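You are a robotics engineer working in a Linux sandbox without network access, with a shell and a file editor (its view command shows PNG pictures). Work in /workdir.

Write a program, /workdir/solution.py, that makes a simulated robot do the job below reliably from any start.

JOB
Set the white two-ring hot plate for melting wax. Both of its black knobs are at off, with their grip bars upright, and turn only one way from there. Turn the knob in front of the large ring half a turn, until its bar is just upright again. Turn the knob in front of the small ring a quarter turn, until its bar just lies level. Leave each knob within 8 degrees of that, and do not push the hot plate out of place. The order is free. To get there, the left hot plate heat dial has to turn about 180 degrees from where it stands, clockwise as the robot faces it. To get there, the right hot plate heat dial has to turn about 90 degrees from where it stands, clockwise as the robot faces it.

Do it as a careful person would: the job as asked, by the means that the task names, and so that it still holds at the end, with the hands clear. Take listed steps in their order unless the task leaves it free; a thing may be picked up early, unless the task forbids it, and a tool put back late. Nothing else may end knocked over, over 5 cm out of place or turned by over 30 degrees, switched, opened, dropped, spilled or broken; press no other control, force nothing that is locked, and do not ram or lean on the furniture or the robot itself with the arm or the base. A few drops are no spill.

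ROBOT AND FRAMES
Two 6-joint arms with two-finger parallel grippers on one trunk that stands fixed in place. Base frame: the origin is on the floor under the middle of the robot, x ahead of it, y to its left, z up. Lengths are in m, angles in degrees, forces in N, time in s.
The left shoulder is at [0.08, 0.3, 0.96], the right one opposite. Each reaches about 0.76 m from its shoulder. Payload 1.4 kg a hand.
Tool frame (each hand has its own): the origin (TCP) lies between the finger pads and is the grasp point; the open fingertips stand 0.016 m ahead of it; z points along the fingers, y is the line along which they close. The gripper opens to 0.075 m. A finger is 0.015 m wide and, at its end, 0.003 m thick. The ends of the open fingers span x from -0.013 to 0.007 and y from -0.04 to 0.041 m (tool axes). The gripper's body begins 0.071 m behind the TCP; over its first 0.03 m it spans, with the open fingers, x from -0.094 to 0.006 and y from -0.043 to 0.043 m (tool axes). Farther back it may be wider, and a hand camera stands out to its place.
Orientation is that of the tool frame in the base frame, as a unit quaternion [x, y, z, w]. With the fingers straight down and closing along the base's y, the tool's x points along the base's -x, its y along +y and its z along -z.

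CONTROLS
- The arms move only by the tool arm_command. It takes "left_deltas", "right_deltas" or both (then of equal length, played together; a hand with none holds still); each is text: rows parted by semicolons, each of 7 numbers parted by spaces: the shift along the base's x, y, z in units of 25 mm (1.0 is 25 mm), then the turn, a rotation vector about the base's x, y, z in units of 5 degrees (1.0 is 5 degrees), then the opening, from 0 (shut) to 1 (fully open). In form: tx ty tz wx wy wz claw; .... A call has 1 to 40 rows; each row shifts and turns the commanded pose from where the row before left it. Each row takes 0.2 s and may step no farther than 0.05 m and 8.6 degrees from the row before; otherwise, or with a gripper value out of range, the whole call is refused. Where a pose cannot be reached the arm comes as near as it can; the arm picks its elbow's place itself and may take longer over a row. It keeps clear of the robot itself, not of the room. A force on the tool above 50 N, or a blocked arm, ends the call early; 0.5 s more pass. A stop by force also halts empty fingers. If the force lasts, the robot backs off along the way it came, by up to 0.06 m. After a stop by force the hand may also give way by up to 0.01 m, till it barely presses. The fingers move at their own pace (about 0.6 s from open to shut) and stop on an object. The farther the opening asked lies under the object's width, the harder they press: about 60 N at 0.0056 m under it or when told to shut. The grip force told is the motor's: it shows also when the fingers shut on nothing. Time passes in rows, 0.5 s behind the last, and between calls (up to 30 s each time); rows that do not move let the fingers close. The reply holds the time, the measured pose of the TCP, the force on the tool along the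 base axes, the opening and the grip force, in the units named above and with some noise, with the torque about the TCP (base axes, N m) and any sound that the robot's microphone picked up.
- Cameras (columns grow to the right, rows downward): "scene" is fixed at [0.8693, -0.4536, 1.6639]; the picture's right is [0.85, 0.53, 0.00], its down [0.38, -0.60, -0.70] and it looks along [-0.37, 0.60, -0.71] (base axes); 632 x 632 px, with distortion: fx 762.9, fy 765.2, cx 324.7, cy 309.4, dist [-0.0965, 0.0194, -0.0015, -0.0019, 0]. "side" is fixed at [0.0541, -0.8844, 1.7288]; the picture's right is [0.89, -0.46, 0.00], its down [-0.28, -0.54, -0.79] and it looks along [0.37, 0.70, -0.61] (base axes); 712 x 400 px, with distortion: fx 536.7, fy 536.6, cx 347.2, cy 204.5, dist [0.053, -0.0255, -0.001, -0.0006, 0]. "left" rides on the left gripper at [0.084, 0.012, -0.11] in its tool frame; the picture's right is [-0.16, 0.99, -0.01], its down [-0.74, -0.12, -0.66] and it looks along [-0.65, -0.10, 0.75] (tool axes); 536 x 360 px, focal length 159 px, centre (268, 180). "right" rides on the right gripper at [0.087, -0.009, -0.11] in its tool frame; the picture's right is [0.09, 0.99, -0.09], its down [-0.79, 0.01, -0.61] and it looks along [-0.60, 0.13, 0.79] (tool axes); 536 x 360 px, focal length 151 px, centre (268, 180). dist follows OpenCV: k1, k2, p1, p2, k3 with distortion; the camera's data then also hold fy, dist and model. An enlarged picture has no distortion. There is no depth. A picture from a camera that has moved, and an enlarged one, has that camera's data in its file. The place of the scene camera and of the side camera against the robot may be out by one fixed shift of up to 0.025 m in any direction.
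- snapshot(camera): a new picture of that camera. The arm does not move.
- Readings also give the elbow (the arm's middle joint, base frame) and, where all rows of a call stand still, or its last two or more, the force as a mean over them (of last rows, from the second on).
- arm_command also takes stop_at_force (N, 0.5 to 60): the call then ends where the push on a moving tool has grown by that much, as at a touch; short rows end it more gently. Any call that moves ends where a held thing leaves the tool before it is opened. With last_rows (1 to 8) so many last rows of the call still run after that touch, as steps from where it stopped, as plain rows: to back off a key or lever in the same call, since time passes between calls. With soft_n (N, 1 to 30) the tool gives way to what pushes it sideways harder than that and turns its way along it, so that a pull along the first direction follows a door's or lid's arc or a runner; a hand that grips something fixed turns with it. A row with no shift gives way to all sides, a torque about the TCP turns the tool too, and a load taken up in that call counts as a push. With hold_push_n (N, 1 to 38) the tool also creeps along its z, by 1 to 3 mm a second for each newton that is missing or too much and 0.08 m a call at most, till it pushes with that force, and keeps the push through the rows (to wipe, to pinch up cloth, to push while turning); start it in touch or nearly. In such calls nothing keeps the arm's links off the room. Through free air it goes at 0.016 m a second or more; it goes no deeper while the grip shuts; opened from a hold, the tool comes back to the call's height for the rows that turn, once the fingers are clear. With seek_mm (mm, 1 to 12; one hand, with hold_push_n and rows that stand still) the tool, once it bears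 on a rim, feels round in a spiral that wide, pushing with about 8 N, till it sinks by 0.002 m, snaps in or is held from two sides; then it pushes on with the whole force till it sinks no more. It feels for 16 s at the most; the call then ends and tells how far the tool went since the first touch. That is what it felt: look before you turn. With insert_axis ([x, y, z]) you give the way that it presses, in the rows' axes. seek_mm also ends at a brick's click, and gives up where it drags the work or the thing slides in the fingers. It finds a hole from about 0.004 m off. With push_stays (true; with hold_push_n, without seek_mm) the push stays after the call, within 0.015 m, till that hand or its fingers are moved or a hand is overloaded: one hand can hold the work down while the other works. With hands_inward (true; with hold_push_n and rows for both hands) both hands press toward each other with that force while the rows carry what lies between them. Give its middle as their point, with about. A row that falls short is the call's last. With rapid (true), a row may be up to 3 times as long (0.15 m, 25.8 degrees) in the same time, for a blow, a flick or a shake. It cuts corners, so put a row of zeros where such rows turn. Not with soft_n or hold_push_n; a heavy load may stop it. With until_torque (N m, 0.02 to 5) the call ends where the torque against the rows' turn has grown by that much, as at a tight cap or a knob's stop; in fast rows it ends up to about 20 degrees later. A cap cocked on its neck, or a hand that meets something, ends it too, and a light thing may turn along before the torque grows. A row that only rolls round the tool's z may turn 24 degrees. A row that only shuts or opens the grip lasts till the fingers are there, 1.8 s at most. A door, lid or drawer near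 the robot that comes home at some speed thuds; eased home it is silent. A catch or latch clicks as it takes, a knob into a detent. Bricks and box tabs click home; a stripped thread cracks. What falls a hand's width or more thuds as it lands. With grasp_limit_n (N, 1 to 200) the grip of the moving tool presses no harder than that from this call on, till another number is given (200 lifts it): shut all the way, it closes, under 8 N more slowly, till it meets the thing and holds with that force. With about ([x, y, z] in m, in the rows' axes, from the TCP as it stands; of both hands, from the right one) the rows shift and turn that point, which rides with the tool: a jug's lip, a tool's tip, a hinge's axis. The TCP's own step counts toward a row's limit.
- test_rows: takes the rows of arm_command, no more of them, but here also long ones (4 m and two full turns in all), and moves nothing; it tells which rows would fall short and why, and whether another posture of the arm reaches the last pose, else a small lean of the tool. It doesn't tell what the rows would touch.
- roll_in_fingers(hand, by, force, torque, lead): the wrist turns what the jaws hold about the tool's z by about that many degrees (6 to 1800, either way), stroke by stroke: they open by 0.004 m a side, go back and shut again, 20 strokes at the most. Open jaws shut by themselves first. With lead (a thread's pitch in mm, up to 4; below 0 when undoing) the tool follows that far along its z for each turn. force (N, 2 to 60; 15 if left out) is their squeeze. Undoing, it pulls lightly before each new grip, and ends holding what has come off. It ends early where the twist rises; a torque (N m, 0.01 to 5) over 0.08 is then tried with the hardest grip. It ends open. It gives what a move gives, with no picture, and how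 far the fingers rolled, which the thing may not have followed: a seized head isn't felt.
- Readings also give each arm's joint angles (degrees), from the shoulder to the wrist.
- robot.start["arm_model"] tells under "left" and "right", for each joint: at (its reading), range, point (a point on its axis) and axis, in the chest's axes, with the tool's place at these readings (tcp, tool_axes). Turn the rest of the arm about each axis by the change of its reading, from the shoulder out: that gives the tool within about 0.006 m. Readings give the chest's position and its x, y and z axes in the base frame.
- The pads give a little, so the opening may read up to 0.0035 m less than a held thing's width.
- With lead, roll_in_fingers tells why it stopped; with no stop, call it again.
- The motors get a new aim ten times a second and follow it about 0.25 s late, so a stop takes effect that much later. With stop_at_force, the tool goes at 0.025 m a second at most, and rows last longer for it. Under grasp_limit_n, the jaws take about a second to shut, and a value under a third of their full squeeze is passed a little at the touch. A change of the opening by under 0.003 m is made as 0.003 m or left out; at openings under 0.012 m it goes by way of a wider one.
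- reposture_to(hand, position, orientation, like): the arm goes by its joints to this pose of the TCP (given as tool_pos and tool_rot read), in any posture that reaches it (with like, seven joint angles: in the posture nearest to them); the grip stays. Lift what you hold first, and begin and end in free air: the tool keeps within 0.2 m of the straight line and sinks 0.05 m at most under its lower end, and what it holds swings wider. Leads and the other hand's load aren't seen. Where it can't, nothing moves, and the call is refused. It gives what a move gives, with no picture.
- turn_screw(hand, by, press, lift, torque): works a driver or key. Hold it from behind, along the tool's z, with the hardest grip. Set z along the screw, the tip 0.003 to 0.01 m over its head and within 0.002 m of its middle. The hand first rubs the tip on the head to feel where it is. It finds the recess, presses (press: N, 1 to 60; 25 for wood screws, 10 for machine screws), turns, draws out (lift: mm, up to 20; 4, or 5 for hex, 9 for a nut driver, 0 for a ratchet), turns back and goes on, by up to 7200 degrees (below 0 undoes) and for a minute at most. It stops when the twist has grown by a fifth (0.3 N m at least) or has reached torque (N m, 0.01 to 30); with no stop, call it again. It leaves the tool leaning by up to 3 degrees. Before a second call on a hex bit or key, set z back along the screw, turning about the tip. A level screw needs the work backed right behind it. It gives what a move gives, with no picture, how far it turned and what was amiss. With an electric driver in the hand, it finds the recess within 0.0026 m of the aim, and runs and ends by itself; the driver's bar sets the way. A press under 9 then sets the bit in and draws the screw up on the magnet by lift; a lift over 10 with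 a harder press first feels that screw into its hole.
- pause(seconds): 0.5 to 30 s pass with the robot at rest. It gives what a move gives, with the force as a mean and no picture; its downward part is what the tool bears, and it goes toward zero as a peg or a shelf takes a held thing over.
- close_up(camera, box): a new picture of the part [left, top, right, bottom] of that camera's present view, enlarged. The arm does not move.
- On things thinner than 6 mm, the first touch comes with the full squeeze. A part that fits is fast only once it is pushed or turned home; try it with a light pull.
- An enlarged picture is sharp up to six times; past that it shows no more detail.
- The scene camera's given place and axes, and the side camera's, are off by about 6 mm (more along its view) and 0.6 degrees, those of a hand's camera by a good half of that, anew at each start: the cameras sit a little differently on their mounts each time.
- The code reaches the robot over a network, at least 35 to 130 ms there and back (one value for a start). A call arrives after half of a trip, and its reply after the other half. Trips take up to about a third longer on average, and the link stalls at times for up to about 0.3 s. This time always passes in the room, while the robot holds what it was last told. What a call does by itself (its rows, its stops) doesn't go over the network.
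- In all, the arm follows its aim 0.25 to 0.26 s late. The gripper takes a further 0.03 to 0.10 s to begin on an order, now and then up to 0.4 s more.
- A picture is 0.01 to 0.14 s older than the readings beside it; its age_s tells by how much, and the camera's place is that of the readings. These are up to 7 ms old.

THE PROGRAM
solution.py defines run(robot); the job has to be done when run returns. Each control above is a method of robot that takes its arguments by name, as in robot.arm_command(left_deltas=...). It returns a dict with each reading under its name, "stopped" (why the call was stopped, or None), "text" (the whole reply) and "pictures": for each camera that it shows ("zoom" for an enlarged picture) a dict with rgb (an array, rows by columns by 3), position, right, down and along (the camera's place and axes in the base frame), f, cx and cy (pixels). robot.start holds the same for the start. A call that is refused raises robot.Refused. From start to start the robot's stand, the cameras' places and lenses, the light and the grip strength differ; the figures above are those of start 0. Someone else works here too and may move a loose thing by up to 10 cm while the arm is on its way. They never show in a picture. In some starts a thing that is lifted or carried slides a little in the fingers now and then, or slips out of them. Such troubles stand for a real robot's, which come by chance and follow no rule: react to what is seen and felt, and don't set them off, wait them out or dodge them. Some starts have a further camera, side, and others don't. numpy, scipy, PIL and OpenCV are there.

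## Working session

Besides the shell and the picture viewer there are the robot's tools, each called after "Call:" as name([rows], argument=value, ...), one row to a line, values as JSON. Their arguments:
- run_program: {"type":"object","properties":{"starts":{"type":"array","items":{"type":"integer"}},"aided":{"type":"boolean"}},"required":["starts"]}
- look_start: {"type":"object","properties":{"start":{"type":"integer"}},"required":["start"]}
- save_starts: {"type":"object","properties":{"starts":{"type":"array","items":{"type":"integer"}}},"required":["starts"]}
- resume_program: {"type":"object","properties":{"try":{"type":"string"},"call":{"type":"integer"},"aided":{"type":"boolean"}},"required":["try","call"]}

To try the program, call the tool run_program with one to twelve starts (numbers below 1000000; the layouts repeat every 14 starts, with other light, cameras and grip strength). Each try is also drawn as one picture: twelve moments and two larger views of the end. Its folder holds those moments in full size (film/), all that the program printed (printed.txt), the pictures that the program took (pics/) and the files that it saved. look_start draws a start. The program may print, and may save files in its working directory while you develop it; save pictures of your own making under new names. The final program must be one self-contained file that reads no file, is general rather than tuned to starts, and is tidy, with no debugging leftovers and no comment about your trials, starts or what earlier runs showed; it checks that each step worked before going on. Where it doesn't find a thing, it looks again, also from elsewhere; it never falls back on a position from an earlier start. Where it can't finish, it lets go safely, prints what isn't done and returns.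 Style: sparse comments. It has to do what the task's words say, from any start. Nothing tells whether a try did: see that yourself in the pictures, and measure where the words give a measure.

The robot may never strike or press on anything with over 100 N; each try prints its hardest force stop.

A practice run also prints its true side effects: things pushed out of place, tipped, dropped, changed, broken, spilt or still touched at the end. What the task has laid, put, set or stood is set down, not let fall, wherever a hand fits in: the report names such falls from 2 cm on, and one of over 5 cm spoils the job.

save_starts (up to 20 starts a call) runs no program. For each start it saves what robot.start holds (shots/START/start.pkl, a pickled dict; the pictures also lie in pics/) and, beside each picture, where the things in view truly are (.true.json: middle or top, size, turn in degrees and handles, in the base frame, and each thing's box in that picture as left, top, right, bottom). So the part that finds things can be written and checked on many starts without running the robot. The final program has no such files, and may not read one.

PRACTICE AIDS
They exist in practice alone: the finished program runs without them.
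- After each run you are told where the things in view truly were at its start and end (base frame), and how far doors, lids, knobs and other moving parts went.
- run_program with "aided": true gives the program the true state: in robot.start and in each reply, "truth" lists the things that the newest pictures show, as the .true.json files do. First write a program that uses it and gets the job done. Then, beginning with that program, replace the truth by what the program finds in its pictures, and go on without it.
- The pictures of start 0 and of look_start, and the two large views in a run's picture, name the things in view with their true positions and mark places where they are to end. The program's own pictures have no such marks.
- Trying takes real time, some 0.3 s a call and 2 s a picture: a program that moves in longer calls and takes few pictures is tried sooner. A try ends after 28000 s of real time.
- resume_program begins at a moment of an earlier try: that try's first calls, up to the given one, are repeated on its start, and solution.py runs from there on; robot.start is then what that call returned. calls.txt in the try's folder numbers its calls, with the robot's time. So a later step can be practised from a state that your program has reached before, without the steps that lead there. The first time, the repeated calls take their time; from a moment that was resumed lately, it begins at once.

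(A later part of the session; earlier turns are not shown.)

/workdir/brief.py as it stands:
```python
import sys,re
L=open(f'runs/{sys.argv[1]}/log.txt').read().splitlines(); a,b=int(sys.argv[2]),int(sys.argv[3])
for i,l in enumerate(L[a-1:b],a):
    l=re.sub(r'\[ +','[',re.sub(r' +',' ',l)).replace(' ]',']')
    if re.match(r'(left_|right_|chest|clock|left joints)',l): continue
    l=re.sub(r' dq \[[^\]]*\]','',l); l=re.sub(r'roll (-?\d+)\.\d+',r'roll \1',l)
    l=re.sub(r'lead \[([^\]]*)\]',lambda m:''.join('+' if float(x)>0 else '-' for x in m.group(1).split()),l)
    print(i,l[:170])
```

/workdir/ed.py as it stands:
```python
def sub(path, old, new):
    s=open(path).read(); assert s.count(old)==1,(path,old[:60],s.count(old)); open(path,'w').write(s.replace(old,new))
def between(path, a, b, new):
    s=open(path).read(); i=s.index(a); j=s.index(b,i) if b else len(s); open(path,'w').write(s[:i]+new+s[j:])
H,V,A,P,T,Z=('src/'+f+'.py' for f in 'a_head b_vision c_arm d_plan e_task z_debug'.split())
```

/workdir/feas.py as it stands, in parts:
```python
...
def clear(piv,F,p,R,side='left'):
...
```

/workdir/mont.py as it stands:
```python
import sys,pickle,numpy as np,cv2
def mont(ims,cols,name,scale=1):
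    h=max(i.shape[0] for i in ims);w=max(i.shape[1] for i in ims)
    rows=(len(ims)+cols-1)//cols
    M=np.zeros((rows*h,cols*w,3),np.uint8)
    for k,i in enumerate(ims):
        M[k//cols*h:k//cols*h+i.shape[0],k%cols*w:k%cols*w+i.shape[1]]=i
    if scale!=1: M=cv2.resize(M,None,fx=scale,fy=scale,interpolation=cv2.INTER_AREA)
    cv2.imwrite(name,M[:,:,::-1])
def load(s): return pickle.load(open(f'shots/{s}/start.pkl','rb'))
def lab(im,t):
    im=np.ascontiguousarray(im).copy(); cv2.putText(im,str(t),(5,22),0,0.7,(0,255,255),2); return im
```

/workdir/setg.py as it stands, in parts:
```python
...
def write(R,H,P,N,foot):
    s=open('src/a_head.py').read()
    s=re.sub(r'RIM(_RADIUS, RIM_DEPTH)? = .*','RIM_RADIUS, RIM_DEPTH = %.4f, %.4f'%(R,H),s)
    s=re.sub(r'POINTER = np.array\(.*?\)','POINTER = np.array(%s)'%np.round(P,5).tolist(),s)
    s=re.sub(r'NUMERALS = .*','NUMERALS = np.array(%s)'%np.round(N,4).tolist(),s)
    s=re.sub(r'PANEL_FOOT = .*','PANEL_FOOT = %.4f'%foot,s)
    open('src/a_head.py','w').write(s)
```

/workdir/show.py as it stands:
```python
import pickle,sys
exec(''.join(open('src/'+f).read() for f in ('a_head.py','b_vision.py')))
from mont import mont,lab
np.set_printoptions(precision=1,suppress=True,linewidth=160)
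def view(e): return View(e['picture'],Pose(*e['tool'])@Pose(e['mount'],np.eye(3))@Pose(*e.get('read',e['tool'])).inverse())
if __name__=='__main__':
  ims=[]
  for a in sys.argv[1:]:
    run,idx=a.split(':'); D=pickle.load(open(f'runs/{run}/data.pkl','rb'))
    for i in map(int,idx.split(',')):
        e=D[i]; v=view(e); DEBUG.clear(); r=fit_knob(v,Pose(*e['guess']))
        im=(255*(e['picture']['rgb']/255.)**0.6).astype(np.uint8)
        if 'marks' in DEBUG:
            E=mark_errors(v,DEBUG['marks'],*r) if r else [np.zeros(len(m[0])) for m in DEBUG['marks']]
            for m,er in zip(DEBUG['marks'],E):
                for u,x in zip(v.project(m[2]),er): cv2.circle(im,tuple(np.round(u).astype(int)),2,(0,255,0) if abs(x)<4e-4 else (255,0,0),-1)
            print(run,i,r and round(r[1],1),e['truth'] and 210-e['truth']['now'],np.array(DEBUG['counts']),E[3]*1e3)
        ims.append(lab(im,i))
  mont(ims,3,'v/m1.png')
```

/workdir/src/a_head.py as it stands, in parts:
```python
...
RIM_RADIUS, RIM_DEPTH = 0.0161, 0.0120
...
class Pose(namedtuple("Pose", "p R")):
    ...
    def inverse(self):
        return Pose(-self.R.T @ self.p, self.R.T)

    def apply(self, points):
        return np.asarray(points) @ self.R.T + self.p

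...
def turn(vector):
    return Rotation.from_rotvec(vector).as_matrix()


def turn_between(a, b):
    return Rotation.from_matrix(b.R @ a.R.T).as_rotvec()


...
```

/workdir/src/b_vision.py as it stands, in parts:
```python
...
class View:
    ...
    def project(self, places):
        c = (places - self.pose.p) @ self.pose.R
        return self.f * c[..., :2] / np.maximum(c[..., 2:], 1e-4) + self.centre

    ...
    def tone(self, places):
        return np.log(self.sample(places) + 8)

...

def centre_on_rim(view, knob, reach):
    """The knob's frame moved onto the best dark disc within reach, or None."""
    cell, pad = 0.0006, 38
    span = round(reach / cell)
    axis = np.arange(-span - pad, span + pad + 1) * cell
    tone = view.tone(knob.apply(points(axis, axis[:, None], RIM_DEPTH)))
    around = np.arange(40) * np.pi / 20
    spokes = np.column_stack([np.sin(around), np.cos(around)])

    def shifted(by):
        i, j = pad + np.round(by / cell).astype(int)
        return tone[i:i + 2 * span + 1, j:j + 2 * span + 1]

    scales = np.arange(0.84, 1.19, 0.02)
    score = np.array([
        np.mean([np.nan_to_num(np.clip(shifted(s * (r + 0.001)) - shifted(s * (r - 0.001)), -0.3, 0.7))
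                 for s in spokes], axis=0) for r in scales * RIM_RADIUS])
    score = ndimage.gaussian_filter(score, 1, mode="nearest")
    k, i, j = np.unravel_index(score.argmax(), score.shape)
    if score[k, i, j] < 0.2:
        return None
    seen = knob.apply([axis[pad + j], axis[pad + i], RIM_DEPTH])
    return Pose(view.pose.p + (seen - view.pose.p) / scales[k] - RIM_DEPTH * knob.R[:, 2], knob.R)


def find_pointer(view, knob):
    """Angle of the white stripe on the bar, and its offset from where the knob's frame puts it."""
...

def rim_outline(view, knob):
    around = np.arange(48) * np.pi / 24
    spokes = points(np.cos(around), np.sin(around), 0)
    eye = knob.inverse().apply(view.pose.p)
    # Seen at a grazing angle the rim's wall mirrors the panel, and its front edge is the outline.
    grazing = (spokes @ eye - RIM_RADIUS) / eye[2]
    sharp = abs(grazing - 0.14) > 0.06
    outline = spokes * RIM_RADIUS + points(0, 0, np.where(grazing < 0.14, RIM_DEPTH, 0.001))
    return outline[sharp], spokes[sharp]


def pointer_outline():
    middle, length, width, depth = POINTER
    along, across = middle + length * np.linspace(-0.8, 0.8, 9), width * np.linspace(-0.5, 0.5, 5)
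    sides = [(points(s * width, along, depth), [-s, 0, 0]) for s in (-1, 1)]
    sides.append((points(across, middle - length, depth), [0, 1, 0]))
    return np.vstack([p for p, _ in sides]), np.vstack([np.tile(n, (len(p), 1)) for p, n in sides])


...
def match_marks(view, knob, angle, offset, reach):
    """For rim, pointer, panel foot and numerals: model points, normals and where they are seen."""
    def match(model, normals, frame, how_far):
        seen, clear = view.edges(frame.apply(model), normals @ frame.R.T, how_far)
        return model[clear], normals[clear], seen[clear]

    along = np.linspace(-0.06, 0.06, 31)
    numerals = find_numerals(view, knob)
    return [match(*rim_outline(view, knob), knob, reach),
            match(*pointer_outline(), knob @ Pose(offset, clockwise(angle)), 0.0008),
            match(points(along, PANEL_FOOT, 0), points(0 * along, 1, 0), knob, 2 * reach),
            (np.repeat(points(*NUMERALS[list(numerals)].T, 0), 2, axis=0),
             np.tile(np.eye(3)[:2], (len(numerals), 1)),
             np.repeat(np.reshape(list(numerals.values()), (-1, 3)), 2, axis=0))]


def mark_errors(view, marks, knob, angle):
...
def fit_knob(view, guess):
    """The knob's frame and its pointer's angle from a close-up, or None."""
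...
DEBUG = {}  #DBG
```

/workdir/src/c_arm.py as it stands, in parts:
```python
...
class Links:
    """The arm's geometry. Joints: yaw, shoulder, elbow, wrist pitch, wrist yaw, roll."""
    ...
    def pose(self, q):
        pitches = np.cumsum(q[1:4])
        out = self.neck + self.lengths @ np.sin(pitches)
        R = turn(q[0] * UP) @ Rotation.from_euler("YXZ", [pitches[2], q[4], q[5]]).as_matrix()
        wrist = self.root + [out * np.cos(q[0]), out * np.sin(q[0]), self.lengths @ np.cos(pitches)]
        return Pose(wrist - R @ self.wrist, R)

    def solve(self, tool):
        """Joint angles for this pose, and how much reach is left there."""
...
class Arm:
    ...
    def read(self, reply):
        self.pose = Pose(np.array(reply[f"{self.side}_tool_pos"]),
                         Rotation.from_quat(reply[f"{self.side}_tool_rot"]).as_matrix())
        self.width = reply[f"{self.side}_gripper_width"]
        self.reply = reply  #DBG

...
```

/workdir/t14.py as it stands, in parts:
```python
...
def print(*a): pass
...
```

```bash
cd /workdir && sed -n 50,61p runs/015_start70/log.txt | cut -c1-200; sed -n 70,72p runs/015_start70/log.txt| cut -c1-200; python brief.py 015_start70 98 136; python show.py 015_start70:18,19,20
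```

```text
clock: 62.0
left_tool_pos: [0.7561, 0.1995, 0.9482]
left_tool_rot: [0.47, 0.649, 0.443, 0.402]
left_wrist_force: [-0.5, 0.2, 0.3]
left_mean force: [-1.83, 0.84, -0.17]
left_torque: [0.01, 0.01, -0.06]
left_gripper_width: 0.0481
left_gripper_force: 0.1
left_joint angles: [17.7, 65.3, 0.0, 49.0, -5.4, 118.3, -74.5]
left_elbow: [0.3079, 0.2211, 1.0701]
left hand out of reach, approached as far as the arm can: row 1 (row 1: the arm can't take that pose from this posture; short by 0.0 m and 3.0 degrees)
right_tool_pos: [0.3064, -0.3017, 0.8846]
left joints allow a turn about the tool's z of: [40.0, -190.0]
chest position: [0.0001, 0.0, 0.9598]
chest axes: [[1.0, 0.0, 0.0], [0.0, 1.0, 0.0], [0.0, 0.0, 1.0]]
98 plan left Plan(merit=0.0015457951764607162, tilt=19, first=50, last=80, back=0.01)
99  move t98.5 p [0.7305 0.2045 0.9529] err [-6.2 -3.5 11.8] [0.3 0.1 0.] +-+-++ F [6.1, -3.1, -1.3] [0.0, -0.03, 0.05] w 0.0481 0.1
100  SEEN 24 left roll 50 angle 54.5 moved [0.9 0.6 2.3] [-0.4 -0.9 0.5] pinch [-0.5 -0.8 28.2] (32, 23, 22, 6)
101  move t100.7 p [0.742 0.201 0.9508] err [-7.2 -5.2 11.6] [0.2 0.1 0.1] ++-++- F [-7.9, 2.2, 0.3] [0.02, -0.06, 0.05] w 0.0481 0.1
102  SEEN 25 left roll 50 angle 53.9 moved [-1.9 0.1 -1.2] [-0.2 0.5 -0.1] pinch [1.7 -0.2 16.7] (32, 23, 21, 6)
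103  move t102.7 p [0.7486 0.2026 0.9514] err [-6.8 -4.4 13.4] [0. 0.2 -0.1] ++-+-+ F [-8.7, 2.0, 0.1] [0.0, -0.05, -0.01] w 0.0481 0.1
104  SEEN 26 left roll 50 angle 53.8 moved [0.1 -1. -0.3] [0.3 0.3 -0.2] pinch [-0.2 1. 10.8] (32, 23, 21, 6)
105 LINED 0.005
106  move t104.7 p [0.7534 0.2021 0.9481] err [-6.9 -4. 12.3] [0.1 0.2 0.1] ++-+-+ F [-9.5, 2.8, -0.7] [-0.03, -0.03, 0.04] w 0.0481 0.1
107  SEEN 27 left roll 50 angle 53.8 moved [0.2 2.5 2.2] [-0.1 -0.2 -0.1] pinch [-0.2 -2.5 3.3] (30, 23, 21, 6)
108  move t107.2 p [0.7521 0.2015 0.9508] err [-6.6 -4.7 12.] [0.2 0.1 -0.1] ++-+++ F [2.5, -0.7, 0.3] [-0.03, 0.02, 0.01] w 0.0481 0.2
109  SEEN 28 left roll 50 angle 53.6 moved [-0.6 -0.2 -0.4] [0.1 0.2 0.3] pinch [0.6 0.2 5.9] (32, 23, 21, 6)
110 LINED 0.0
111  fingers t109.8 p [0.753 0.2023 0.9499] err [-5.7 -3.9 11.1] [0.1 -0.1 -0.3] ++-+++ F [-7.2, 1.6, -0.2] [0.02, -0.07, 0.1] w 0.033 22.9
112  move t113.5 p [0.755 0.1987 0.9489] err [-4.3 -8.3 9.8] [-1. 0. -1.4] --+--+ F [2.2, -0.3, -0.2] [-0.09, -0.07, 0.08] w 0.033 21.9 heard: click
113  fingers t115.5 p [0.7554 0.1991 0.9484] err [-3.9 -7.9 9.3] [-1. 0. -1.5] --+--+ F [-1.7, 0.0, 0.5] [-0.01, -0.03, -0.03] w 0.0478 0.0
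114  SEEN 29 left roll 80 angle 80.3 moved [0.4 0.6 -0.5] [1.1 1.2 -1.3] pinch [-0.5 -0.5 6.] (30, 23, 9, 2)
115 STROKE left asked 30.0 got 26.7 -> 80.3
116  move t118.9 p [0.7436 0.2038 0.9493] err [-5.6 -3.3 9.2] [0.3 0.5 -0.1] +--++- F [-0.2, 0.2, -1.2] [0.03, 0.0, 0.04] w 0.0478 0.0
117  SEEN 30 left roll 50 angle 82.4 moved [1.7 1.7 0.4] [-1.1 -1.6 1.3] pinch [-1.3 -2. 15.1] (30, 23, 21, 4)
118  move t121.1 p [0.747 0.2011 0.9525] err [-7. -4.6 11.1] [0.1 0.2 0.2] ++-++- F [-7.8, 3.4, 0.1] [0.03, 0.02, 0.05] w 0.0478 0.1
119  SEEN 31 left roll 50 angle 81.8 moved [-1. -2.2 -2.3] [-0.1 0. -0.2] pinch [1. 2.2 12.8] (32, 23, 21, 6)
120 LINED 0.005
121  move t123.3 p [0.7549 0.2011 0.951] err [-5.9 -4.7 13.4] [0.1 -0. -0.] ++-+++ F [-10.0, 2.1, -1.1] [0.0, -0.09, 0.06] w 0.0478 0.0
122  SEEN 32 left roll 50 angle 81.8 moved [-1.8 -0.4 3.4] [-0.1 0.2 0.1] pinch [1.8 0.4 2.1] (32, 23, 21, 6)
123  move t126.1 p [0.7511 0.2031 0.9515] err [-6.5 -4.8 13.5] [0.2 -0. -0.1] ++-+-+ F [-7.7, 2.5, -0.8] [0.02, -0.06, -0.03] w 0.0478 0.0
124  SEEN 33 left roll 50 angle 81.8 moved [0.6 -1.5 -2.6] [-0.2 0.4 0.1] pinch [-0.6 1.4 8.1] (32, 23, 21, 6)
125  move t128.2 p [0.7537 0.2035 0.948] err [-6. -3.4 12.] [-0.1 0. 0.3] ++-+-- F [-17.3, 4.2, -0.7] [-0.04, -0.1, -0.01] w 0.0478 0.0
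126  SEEN 34 left roll 50 angle 81.5 moved [1.8 2.9 3.1] [0.1 -0.2 -0.3] pinch [-1.7 -2.9 2.4] (28, 23, 22, 4)
127  move t131.0 p [0.7499 0.2025 0.9505] err [-7.2 -3.1 11.] [0.2 0.2 0.2] ++-+-+ F [-8.7, 2.5, -0.2] [-0.01, -0.06, 0.01] w 0.0478 0.1
128  SEEN 35 left roll 50 angle 81.8 moved [2. 0.4 -3.1] [0.2 -0.5 0.3] pinch [-2. -0.4 8.6] (32, 23, 22, 6)
129  move t133.2 p [0.7551 0.1983 0.9522] err [-4.9 -5.1 13.1] [-0.1 -0.2 -0.1] ++-++- F [-15.2, 3.5, -1.1] [0.0, -0.11, -0.06] w 0.0478 0.0
130  SEEN 36 left roll 50 angle 81.7 moved [-2.7 -1.6 3.9] [-0.3 0.6 -0.2] pinch [2.7 1.6 1.7] (33, 23, 20, 6)
131  move t135.9 p [0.75 0.2033 0.9521] err [-6.2 -3. 13.6] [0.1 -0.2 0.1] ++-+-+ F [-8.9, 2.0, -0.1] [-0.04, -0.07, 0.04] w 0.0478 0.2
132  SEEN 37 left roll 50 angle 81.8 moved [1.7 -1.9 -3.6] [-0.1 -0.3 0.1] pinch [-1.6 1.9 9.1] (32, 23, 21, 6)
133  move t138.7 p [0.7226 0.2033 0.9648] err [-5.6 -3. 11.3] [0.1 0.3 -0.3] --+--- F [9.6, -2.3, 0.6] [0.05, 0.09, -0.07] w 0.0478 0.1
134  move t140.5 p [0.6523 0.2035 1.0403] err [-5.9 -2.8 16.8] [-0.1 -0.5 -0.] --++-- F [4.7, -1.4, 1.0] [0.0, -0.09, -0.04] w 0.0478 0.0
135  move t144.2 p [0.4118 0.2156 1.1065] err [-8.2 -4.4 16.5] [-0.1 -0.5 -0.2] +-+++- F [0.6, -0.2, 0.4] [0.0, -0.07, -0.02] w 0.0478 0.0
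136 Trouble with the left knob: the fingers could not be lined up with it.
015_start70 18 None 52.80000000000001 [30 14 31  4] [0. 0. 0. 0. 0. 0. 0. 0.]
015_start70 19 None 52.80000000000001 [34 14 31  4] [0. 0. 0. 0. 0. 0. 0. 0.]
015_start70 20 -1.0 0.0 [33 23 31  8] [-0.  -0.   0.1 -0.2 -0.  -0.2 -0.  -0.3]
```

View /workdir/v/m1.png

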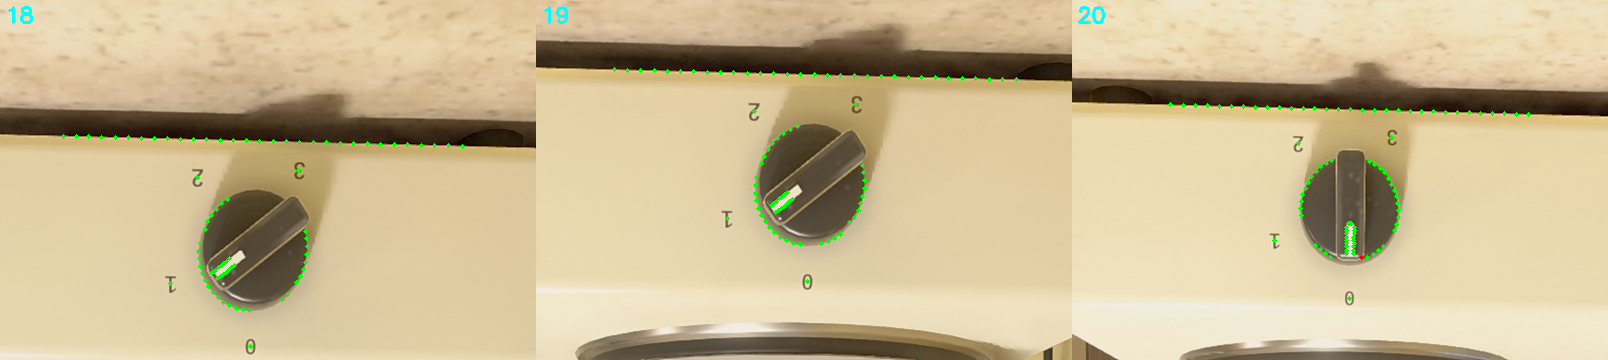

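```bash
cd /workdir && cat > t15.py <<'E'
import pickle,glob,sys
exec(''.join(open('src/'+f).read() for f in ('a_head.py','b_vision.py','c_arm.py')))
from mont import load
np.set_printoptions(precision=1,suppress=True,linewidth=160)
L={s:Links(load(0),s) for s in('left','right')}
for r in sorted(sum((glob.glob(f'runs/{a}*/data.pkl') for a in sys.argv[1:]),[])):
    D=pickle.load(open(r,'rb')); n=0
    for side in L:
      E=[e for e in D if e['side']==side and 'read' in e and e['roll'] not in(None,'mount')]
      if not E: continue
      rot=np.array([np.degrees(turn_between(Pose(*e['tool']),Pose(*e['read']))) for e in E]); rot-=np.median(rot,0)
      for i in np.argsort(-np.linalg.norm(rot,axis=1))[:3]:
        e=E[i]; print(r[5:-9],side,e['name'],'%.0f'%e['roll'],np.degrees(L[side].solve(Pose(*e['tool']))[0]),np.degrees(L[side].solve(Pose(*e['read']))[0]),rot[i])
E
python t15.py 013_start48 014 015
```

```text
013_start48 left right 15 [-19.4  51.1  33.6  46.9 -27.3  -2.9] [-19.4  52.   31.6  48.4 -26.8  -2.8] [ 0.   0.6 -0.4]
013_start48 left left 40 [  0.   37.   65.2  21.4 -26.9  34. ] [ -0.   36.8  65.6  21.2 -26.5  34.3] [ 0.1  0.2 -0.6]
013_start48 left right -50 [ -5.7  31.5  78.3   6.2  13.6 -50.8] [ -5.6  31.8  78.2   6.3  13.7 -51.4] [-0.4  0.4  0.2]
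014_start42 left left 80 [-18.1  66.9  35.    4.9 -29.3  75.6] [-18.3  66.4  35.2   5.5 -30.   76.5] [1.1 0.3 0.2]
014_start42 left left 50 [-15.6  66.7  21.   27.5 -22.9  43.9] [-15.5  66.7  22.2  27.  -23.   44.3] [ 0.5  0.8 -0. ]
014_start42 left left 80 [-18.2  67.7  32.2   8.3 -30.2  74.8] [-18.3  67.1  32.1   8.6 -30.9  74.6] [-0.1 -0.6  0.6]
014_start42 right right 80 [16.5 50.6 60.4 -8.4 -9.7 87.5] [ 16.3  50.9  60.2  -7.7 -10.   87.3] [-0.3  0.9 -0.1]
014_start42 right right 80 [ 15.4  57.4  50.6  -4.9 -11.1  87.5] [ 15.1  57.5  50.8  -5.2 -12.2  87.3] [0.  0.2 0.6]
014_start42 right right 80 [ 15.3  57.3  50.5  -4.3 -11.3  87.2] [ 15.1  57.6  50.7  -5.2 -12.   86.9] [ 0.  -0.3  0.5]
014_start56 left left 80 [-18.6  67.2  33.    7.2 -30.5  75.4] [-18.6  67.3  32.7   8.1 -31.3  75.4] [0.6 0.4 0.9]
014_start56 left left 80 [-18.4  68.1  31.9   7.9 -30.4  75.3] [-18.3  68.2  31.5   8.6 -31.2  75.1] [ 0.3 -0.   0.9]
014_start56 left left 80 [-18.   66.2  35.9   4.7 -28.7  76.1] [-18.1  65.5  35.9   5.9 -29.4  76.3] [0.7 0.3 0.6]
014_start56 right right 59 [16.4 55.9 42.3 13.9 -8.1 66.6] [16.6 55.1 43.2 13.  -7.8 66.5] [-0.  -0.8 -0.1]
014_start56 right right 50 [17.6 53.8 39.6 23.6 -5.1 60. ] [17.7 54.3 39.5 23.9 -5.1 60.3] [ 0.   0.7 -0.2]
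014_start56 right right 79 [ 14.8  57.6  51.5  -6.7 -12.1  86.4] [ 14.8  57.4  51.3  -5.8 -12.4  86.2] [-0.3  0.4  0.3]
015_start42 left left 50 [-15.6  70.1  13.5  33.8 -22.8  43.4] [-15.5  69.9  13.9  34.2 -23.2  43.6] [0.4 0.5 0.6]
015_start42 left left 50 [-16.   57.   38.8  20.8 -23.   43.5] [-15.9  57.1  39.4  20.6 -23.1  43.5] [0.1 0.6 0.3]
015_start42 left left 80 [-18.2  68.1  33.1   6.2 -30.8  75.1] [-18.2  67.8  33.7   5.9 -30.7  75.9] [ 0.6  0.2 -0.2]
015_start42 right right 80 [ 15.4  58.1  50.8  -5.8 -10.8  87.4] [ 15.2  57.6  51.3  -6.  -11.5  86.9] [-0.3 -0.4  0.6]
015_start42 right right 50 [18.  54.  38.5 24.4 -4.2 59.7] [17.9 54.2 38.1 25.2 -4.3 59.7] [-0.2  0.6  0. ]
015_start42 right right 80 [ 15.3  58.3  50.   -5.2 -11.   87. ] [ 15.1  57.5  51.1  -5.6 -11.8  86.8] [-0.  -0.2  0.6]
015_start70 left left 80 [-18.4  65.   36.1   6.7 -31.2  75.4] [-17.8  65.4  35.8   6.9 -28.6  75. ] [-1.1  0.4 -1.8]
015_start70 left left 80 [-17.7  67.6  33.7   6.8 -29.6  75.7] [-17.8  64.8  36.    8.  -28.4  74.1] [-1.7  0.5 -0.9]
015_start70 left left 80 [-17.2  66.8  35.6   5.1 -28.9  75.6] [-17.6  64.4  37.9   5.3 -27.6  74.9] [-1.1 -0.  -1.5]
015_start70 right right 80 [ 14.9  58.4  50.8  -7.2 -12.   87.5] [ 14.7  57.6  51.2  -5.8 -12.9  87.1] [-0.4  0.7  0.8]
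015_start70 right right 80 [ 15.   58.4  50.3  -6.2 -12.1  87.6] [ 14.8  58.   50.5  -5.6 -13.4  87.4] [0.1 0.3 1.1]
015_start70 right right 80 [ 15.1  58.5  50.6  -7.  -12.   87.4] [ 14.9  57.8  51.3  -6.3 -13.1  87.1] [-0.2  0.5  0.9]
```

```bash
cd /workdir && cat > t16.py <<'E'
# far fits from perturbed guesses
import pickle,glob,sys
from multiprocessing import Pool
exec(''.join(open('src/'+f).read() for f in ('a_head.py','b_vision.py')))
cv2.setNumThreads(1)
def view(e): return View(e['picture'],Pose(*e['tool'])@Pose(e['mount'],np.eye(3))@Pose(*e.get('read',e['tool'])).inverse())
def job(a):
    r,i,e=a; v=view(e); g=Pose(*(e['fit'][0] if e['fit'] else e['guess'])); rng=np.random.default_rng(i); o=[]
    for k in range(5):
        gg=Pose(g.p+g.R@(rng.uniform(-1,1,3)*[.012,.012,.025]),turn(np.radians(rng.uniform(-1,1,3)*[4,7,7]))@g.R)
        f=fit_knob(v,gg); o.append(f and (f[1]-(210-e['truth']['now']),np.linalg.norm(f[0].p-g.p)*1e3,np.degrees(np.linalg.norm(turn_between(g,f[0])))))
    return r,i,o
if __name__=='__main__':
    J=[]
    for r in sorted(sum((glob.glob(f'runs/{a}*/data.pkl') for a in sys.argv[1:]),[])):
        for i,e in enumerate(pickle.load(open(r,'rb'))):
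            if e['roll'] is None and e['truth'] and np.linalg.norm(e['tool'][0]-e['guess'][0])>0.125: J.append((r[5:-9],i,e))
    R=Pool().map(job,J); A=np.array([x for _,_,o in R for x in o if x])
    print(len(J),'pictures; fits',len(A),'of',5*len(J),'|angle|,pos,rot pct 50/90/100',np.round(np.percentile(abs(A),[50,90,100],axis=0),1).T.tolist())
    print([(r,i,sum(x is None for x in o)) for r,i,o in R if any(x is None for x in o)])
E
nproc; export OMP_NUM_THREADS=1 OPENBLAS_NUM_THREADS=1; time python t16.py 013_start48 014 015
python - <<'E'
from ed import *
between(V,'    around = np.arange(40) * np.pi / 20','    score = ndimage.gaussian_filter','''    outline, spokes = rim_outline(view, knob)
    eye = knob.inverse().apply(view.pose.p)
    outline = eye + (outline - eye) * (RIM_DEPTH - eye[2]) / (outline[:, 2:] - eye[2])

    def shifted(by):
        j, i = pad + np.round(by[:2] / cell).astype(int)
        return tone[i:i + 2 * span + 1, j:j + 2 * span + 1]

    scales = np.arange(0.84, 1.19, 0.02)
    score = np.array([
        np.mean([np.nan_to_num(np.clip(shifted(p + 0.001 * s) - shifted(p - 0.001 * s), -0.3, 0.7))
                 for p, s in zip(scale * outline, spokes)], axis=0) for scale in scales])
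''')
sub(V,"cell, pad = 0.0006, 38","cell, pad = 0.0006, 60")
s=open(V).read(); i=s.index('def rim_outline'); j=s.index('def pointer_outline'); blk=s[i:j]; s=s[:i]+s[j:]; k=s.index('def centre_on_rim'); open(V,'w').write(s[:k]+blk+s[k:])
E
time python t16.py 013_start48 014 015
```

```text
2
43 pictures; fits 201 of 215 |angle|,pos,rot pct 50/90/100 [[1.1, 3.0, 10.6], [0.0, 8.2, 26.0], [0.0, 2.2, 7.2]]
[('014_start42', 89, 1), ('015_start70', 17, 2), ('015_start70', 18, 3), ('015_start70', 19, 5), ('015_start70', 20, 1), ('015_start70', 21, 1), ('015_start70', 38, 1)]
43 pictures; fits 204 of 215 |angle|,pos,rot pct 50/90/100 [[1.1, 2.9, 10.6], [0.0, 8.2, 25.9], [0.0, 3.0, 7.2]]
[('014_start42', 89, 1), ('015_start70', 17, 1), ('015_start70', 18, 2), ('015_start70', 19, 3), ('015_start70', 20, 1), ('015_start70', 21, 1), ('015_start70', 38, 1), ('015_start70', 63, 1)]
real	0m24.369s
user	0m42.889s
sys	0m0.272s

real	0m23.778s
user	0m41.940s
sys	0m0.168s
```

```bash
cd /workdir && cat > t17.py <<'E'
from t16 import *
np.set_printoptions(precision=1,suppress=True,linewidth=170)
for r,i in (('015_start70',19),('015_start70',20),('014_start42',89)):
    e=pickle.load(open(f'runs/{r}/data.pkl','rb'))[i]
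    v=view(e); g=Pose(*(e['fit'][0] if e['fit'] else e['guess'])); rng=np.random.default_rng(i)
    print(r,i,'eye',g.inverse().apply(v.pose.p)*1e3,'true',210-e['truth']['now'])
    for k in range(5):
        a,b=rng.uniform(-1,1,3)*[.012,.012,.025],rng.uniform(-1,1,3)*[4,7,7]
        gg=Pose(g.p+g.R@a,turn(np.radians(b))@g.R); DEBUG.clear()
        c=centre_on_rim(v,gg,0.03); p=find_pointer(v,c); f=fit_knob(v,gg)
        print('  rot',b,'rim',g.inverse().apply(c.p)*1e3,'ptr',p and (p[0],p[1]*1e3),np.array(DEBUG.get('counts')),f and (round(f[1],1),g.inverse().apply(f[0].p)*1e3,np.degrees(turn_between(g,f[0]))))
E
python t17.py | sed 's/np.float64//g; s/array//g'
```

```text
015_start70 19 eye [-14.6  47.9 299.8] true 52.80000000000001
  rot [-3.5 -2.7  3.1] rim [-1.1  0.8 -0.3] ptr ((59.0), ([-3.5,  0. ,  0. ])) [32 23 31  8] ((51.5), ([  1.3,  -2.8, -12.1]), ([-2.3,  0.6, -6.6]))
  rot [ 3.3  6.  -0.9] rim [ 0.5 -2.3 -9.1] ptr ((47.0), ([-2.5, -3. ,  0. ])) [34 14 31  4] None
  rot [ 1.  -0.9 -0.8] rim [-0.4  0.2 -0.9] ptr ((50.0), ([-2.5, -1. ,  0. ])) [32 23 31  8] ((51.5), ([  1.3,  -2.8, -12.1]), ([-2.3,  0.6, -6.6]))
  rot [-3.3  3.7 -0.6] rim [ 0.4 -1.  -4.3] ptr ((56.0), ([-3., -2.,  0.])) [34 14 31  4] None
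  rot [ 3.6 -1.8  2.1] rim [-1.5  1.1  4.1] ptr ((47.0), ([-3., -1.,  0.])) [33 14 31  4] None
015_start70 20 eye [  1.2  37.5 337.5] true 0.0
  rot [ 0.2 -1.3 -6. ] rim [0.8 0.5 1.1] ptr ((-1.0), ([1.5, 0. , 0. ])) [33 23 31  8] ((-0.9), ([-0., -0., -0.]), ([-0.,  0., -0.]))
  rot [-0.4  2.  -3.2] rim [0.5 0.8 4.2] ptr ((-1.0), ([ 1. , -1.5,  0. ])) [37 14 31  6] None
  rot [ 2.5  4.4 -6.9] rim [1.2 0.1 3.4] ptr ((-4.0), ([ 1.5, -2.5,  0. ])) [33 23 31  8] ((-1.0), ([-0.,  0.,  0.]), ([-0.,  0., -0.]))
  rot [ 0.9  0.7 -5.1] rim [1.1 0.9 5.1] ptr ((-1.0), ([ 1., -1.,  0.])) [33 23 31  8] ((-0.9), ([-0., -0., -0.]), ([-0.,  0., -0.]))
  rot [-1.6  5.9 -5.8] rim [ 1.3 -0.2  4.8] ptr ((2.0), ([ 1. , -2.5,  0. ])) [37 16 31  8] ((-0.8), ([0. , 0.7, 1.7]), ([ 0.3,  4. , -0.1]))
014_start42 89 eye [ 29.6  19.7 281.1] true 0.0
  rot [-3.8  0.6  5.6] rim [-0.1  0.6  6.5] ptr ((5.0), ([-1.5, -1. ,  0. ])) [40 13 30  4] None
  rot [-2.6 -0.1  6.3] rim [0.3 0.9 6.4] ptr ((5.0), ([-2.5, -1. ,  0. ])) [39 16 30  4] ((-10.6), ([0.8, 1.6, 9.6]), ([ 1.7, -2.5,  4.8]))
  rot [-2.8  3.5 -2.4] rim [2.  0.2 9.9] ptr ((2.0), ([ 0.5, -1.5,  0. ])) [42 23 31  8] ((-0.8), ([-0., -0., -0.]), ([0., 0., 0.]))
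  rot [-1.4 -2.  -1.6] rim [1.5 1.1 7.3] ptr ((-1.0), ([0.5, 0. , 0. ])) [41 23 31  8] ((-0.9), ([-0., -0., -0.]), ([ 0., -0.,  0.]))
  rot [ 3.3 -0.3  1.6] rim [0.8 0.6 6.2] ptr ((-1.0), ([-1.5, -1. ,  0. ])) [42 23 31  8] ((-0.9), ([-0., -0., -0.]), ([0., 0., 0.]))
```

```bash
cd /workdir && export OMP_NUM_THREADS=1 OPENBLAS_NUM_THREADS=1; python - <<'E'
from ed import *
between(V,'def fit_knob(','def finger_outline','''def refine(view, marks, knob, angle, guess):
    def varied(x):
        return Pose(knob.p + x[:3] * 1e-3, turn(np.radians(x[3:6])) @ knob.R), angle + x[6]

    def misfit(x):
        pose, spin = varied(x)
        errors = mark_errors(view, marks, pose, spin)
        robust = [weight * np.arcsinh(e / 1.5e-4) for e, weight in zip(errors, (1, 1, 1, 3))]
        return np.concatenate(robust + [np.degrees(turn_between(guess, pose)) / 4])

    return varied(least_squares(misfit, np.zeros(7), loss="soft_l1", max_nfev=40).x)


def fit_knob(view, guess):
    """The knob's frame and its pointer's angle from a close-up, or None."""
    knob = centre_on_rim(view, guess, 0.03)
    for first_reach in (0.0015, 0.002, 0.001):
        pointer = knob and find_pointer(view, knob)
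        if pointer is None:
            break
        angle, offset = pointer
        for reach in (first_reach, 0.001, 0.0006):
            marks = match_marks(view, knob, angle, offset, reach)
            knob, angle = refine(view, marks, knob, angle, guess)
            offset = np.zeros(3)
        near = 2.2 * np.linalg.norm(knob.p - view.pose.p) / view.f
        rim, stripe, foot, numerals = (np.sum(abs(e) < near) for e in mark_errors(view, marks, knob, angle))
        DEBUG.update(marks=marks, counts=(rim, stripe, foot, numerals))  #DBG
        if rim >= 16 and stripe >= 19 and 2 * numerals + foot >= 8:
            return knob, angle
    return None


''')
E
python t16.py 013_start48 014 015; sed -i 's/clockwise(angle)), 0.0008)/clockwise(angle)), 0.0008 + reach \/ 3)/' src/b_vision.py;  python t16.py 013_start48 014 015
```

```text
43 pictures; fits 153 of 215 |angle|,pos,rot pct 50/90/100 [[1.0, 1.4, 7.5], [0.0, 9.0, 25.9], [0.0, 2.9, 7.2]]
[('013_start48', 1, 2), ('013_start48', 22, 2), ('013_start48', 23, 1), ('014_start42', 0, 5), ('014_start42', 48, 3), ('014_start42', 54, 3), ('014_start42', 80, 5), ('014_start42', 88, 4), ('014_start42', 89, 1), ('014_start56', 0, 5), ('014_start56', 55, 5), ('015_start42', 0, 5), ('015_start42', 46, 2), ('015_start70', 17, 1), ('015_start70', 18, 2), ('015_start70', 19, 3), ('015_start70', 20, 2), ('015_start70', 21, 1), ('015_start70', 38, 2), ('015_start70', 62, 3), ('015_start70', 63, 5)]
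43 pictures; fits 153 of 215 |angle|,pos,rot pct 50/90/100 [[1.0, 1.4, 7.5], [0.0, 9.0, 25.9], [0.0, 2.9, 7.2]]
[('013_start48', 1, 2), ('013_start48', 22, 2), ('013_start48', 23, 1), ('014_start42', 0, 5), ('014_start42', 48, 3), ('014_start42', 54, 3), ('014_start42', 80, 5), ('014_start42', 88, 4), ('014_start42', 89, 1), ('014_start56', 0, 5), ('014_start56', 55, 5), ('015_start42', 0, 5), ('015_start42', 46, 2), ('015_start70', 17, 1), ('015_start70', 18, 2), ('015_start70', 19, 3), ('015_start70', 20, 2), ('015_start70', 21, 1), ('015_start70', 38, 2), ('015_start70', 62, 3), ('015_start70', 63, 5)]
```

```bash
cd /workdir && sed -i 's/clockwise(angle)), 0.0008 + reach \/ 3)/clockwise(angle)), 0.0008)/' src/b_vision.py; cat > t18.py <<'E'
from t16 import *
import t16
from mont import mont,lab
np.set_printoptions(precision=1,suppress=True,linewidth=170)
ims=[]; last=[0]; rf=t16.refine
def spy(*a): last[0]=rf(*a); return last[0]
t16.refine=spy
for r,i in (('014_start42',0),('015_start70',63),('015_start70',19)):
    e=pickle.load(open(f'runs/{r}/data.pkl','rb'))[i]
    v=view(e); g=Pose(*(e['fit'][0] if e['fit'] else e['guess'])); fit_knob(v,g); k,a=last[0]
    E=mark_errors(v,DEBUG['marks'],k,a); print(r,i,np.array(DEBUG['counts']),'eye',k.inverse().apply(v.pose.p)*1e3,'px',1e3*np.linalg.norm(k.p-v.pose.p)/v.f,'\n',E[1]*1e3,'\n',E[0]*1e3,E[3]*1e3)
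    c=np.round(v.project(k.p)).astype(int); c[1]=np.clip(c[1],100,260); im=cv2.resize(e['picture']['rgb'][c[1]-100:c[1]+100,c[0]-100:c[0]+100],None,fx=3,fy=3,interpolation=cv2.INTER_CUBIC)
    for m in DEBUG['marks']:
        for u in v.project(m[2]): cv2.circle(im,tuple(np.round((u-c+100.5)*3-.5).astype(int)),2,(0,255,0),-1)
    ims.append(im)
cv2.imwrite('v/m1.png',np.hstack(ims)[:,:,::-1])
E
python t18.py
```

```text
014_start42 0 [44 16 31  5] eye [  6.5  15.7 330.5] px 0.30560485475582166 
 [-0.2 -0.2 -0.2 -0.1 -0.1 -0.1 -0.1  0.1  0.  -0.  -0.  -0.1 -0.1 -0.1 -0.2 -0. ] 
 [ 0.1 -0.   0.1  0.   0.1  0.1  0.   0.1  0.   0.1  0.1  0.   0.1  0.   0.1 -0.   0.   0.1 -0.1 -0.  -0.1 -0.1 -0.1  0.   0.1 -0.1  0.1  0.   0.2  0.3  0.4  0.5  0.4
  0.4 -0.4  0.4  0.2  0.2  0.  -0.1 -0.1 -0.  -0.  -0. ] [-0.4 -0.7 -0.5 -0.1  0.  -0.2]
015_start70 63 [32 18 31  6] eye [ 25.2  26.6 276.1] px 0.2562949691093382 
 [-0.2 -0.1 -0.1 -0.1 -0.1 -0.1 -0.  -0.  -0.1 -0.1 -0.1 -0.1 -0.2 -0.   0.   0.   0.   0. ] 
 [-0.  -0.1  0.   0.   0.   0.   0.   0.2  0.1  0.   0.  -0.   0.1 -0.   0.  -0.  -0.1  0.  -0.   0.1 -0.   0.   0.1 -0.  -0.   0.  -0.   0.   0.  -0.1  0.  -0.1] [ 0.1 -0.1 -0.  -0.2 -0.  -0.4]
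015_start70 19 [36 14 31  4] eye [ -0.1  38.  305.8] px 0.3410960851662586 
 [-0.  -0.  -0.  -0.1 -0.  -0.1 -0.1 -0.1 -0.1 -0.1 -0.1 -0.1 -0.   0. ] 
 [ 0.  -0.  -0.   0.   0.   0.1  0.   0.1  0.   0.1  0.1  0.   0.1  0.  -0.   0.  -0.1 -0.  -0.6 -0.4 -0.2 -0.1  0.   0.1  0.3  0.4  0.5  0.6  0.5  0.3  0.1 -0.  -0.2
 -0.2 -0.5 -0.1] [-0.3 -1.9 -0.5 -1.3  0.  -0.7  0.9 -0.9]
```

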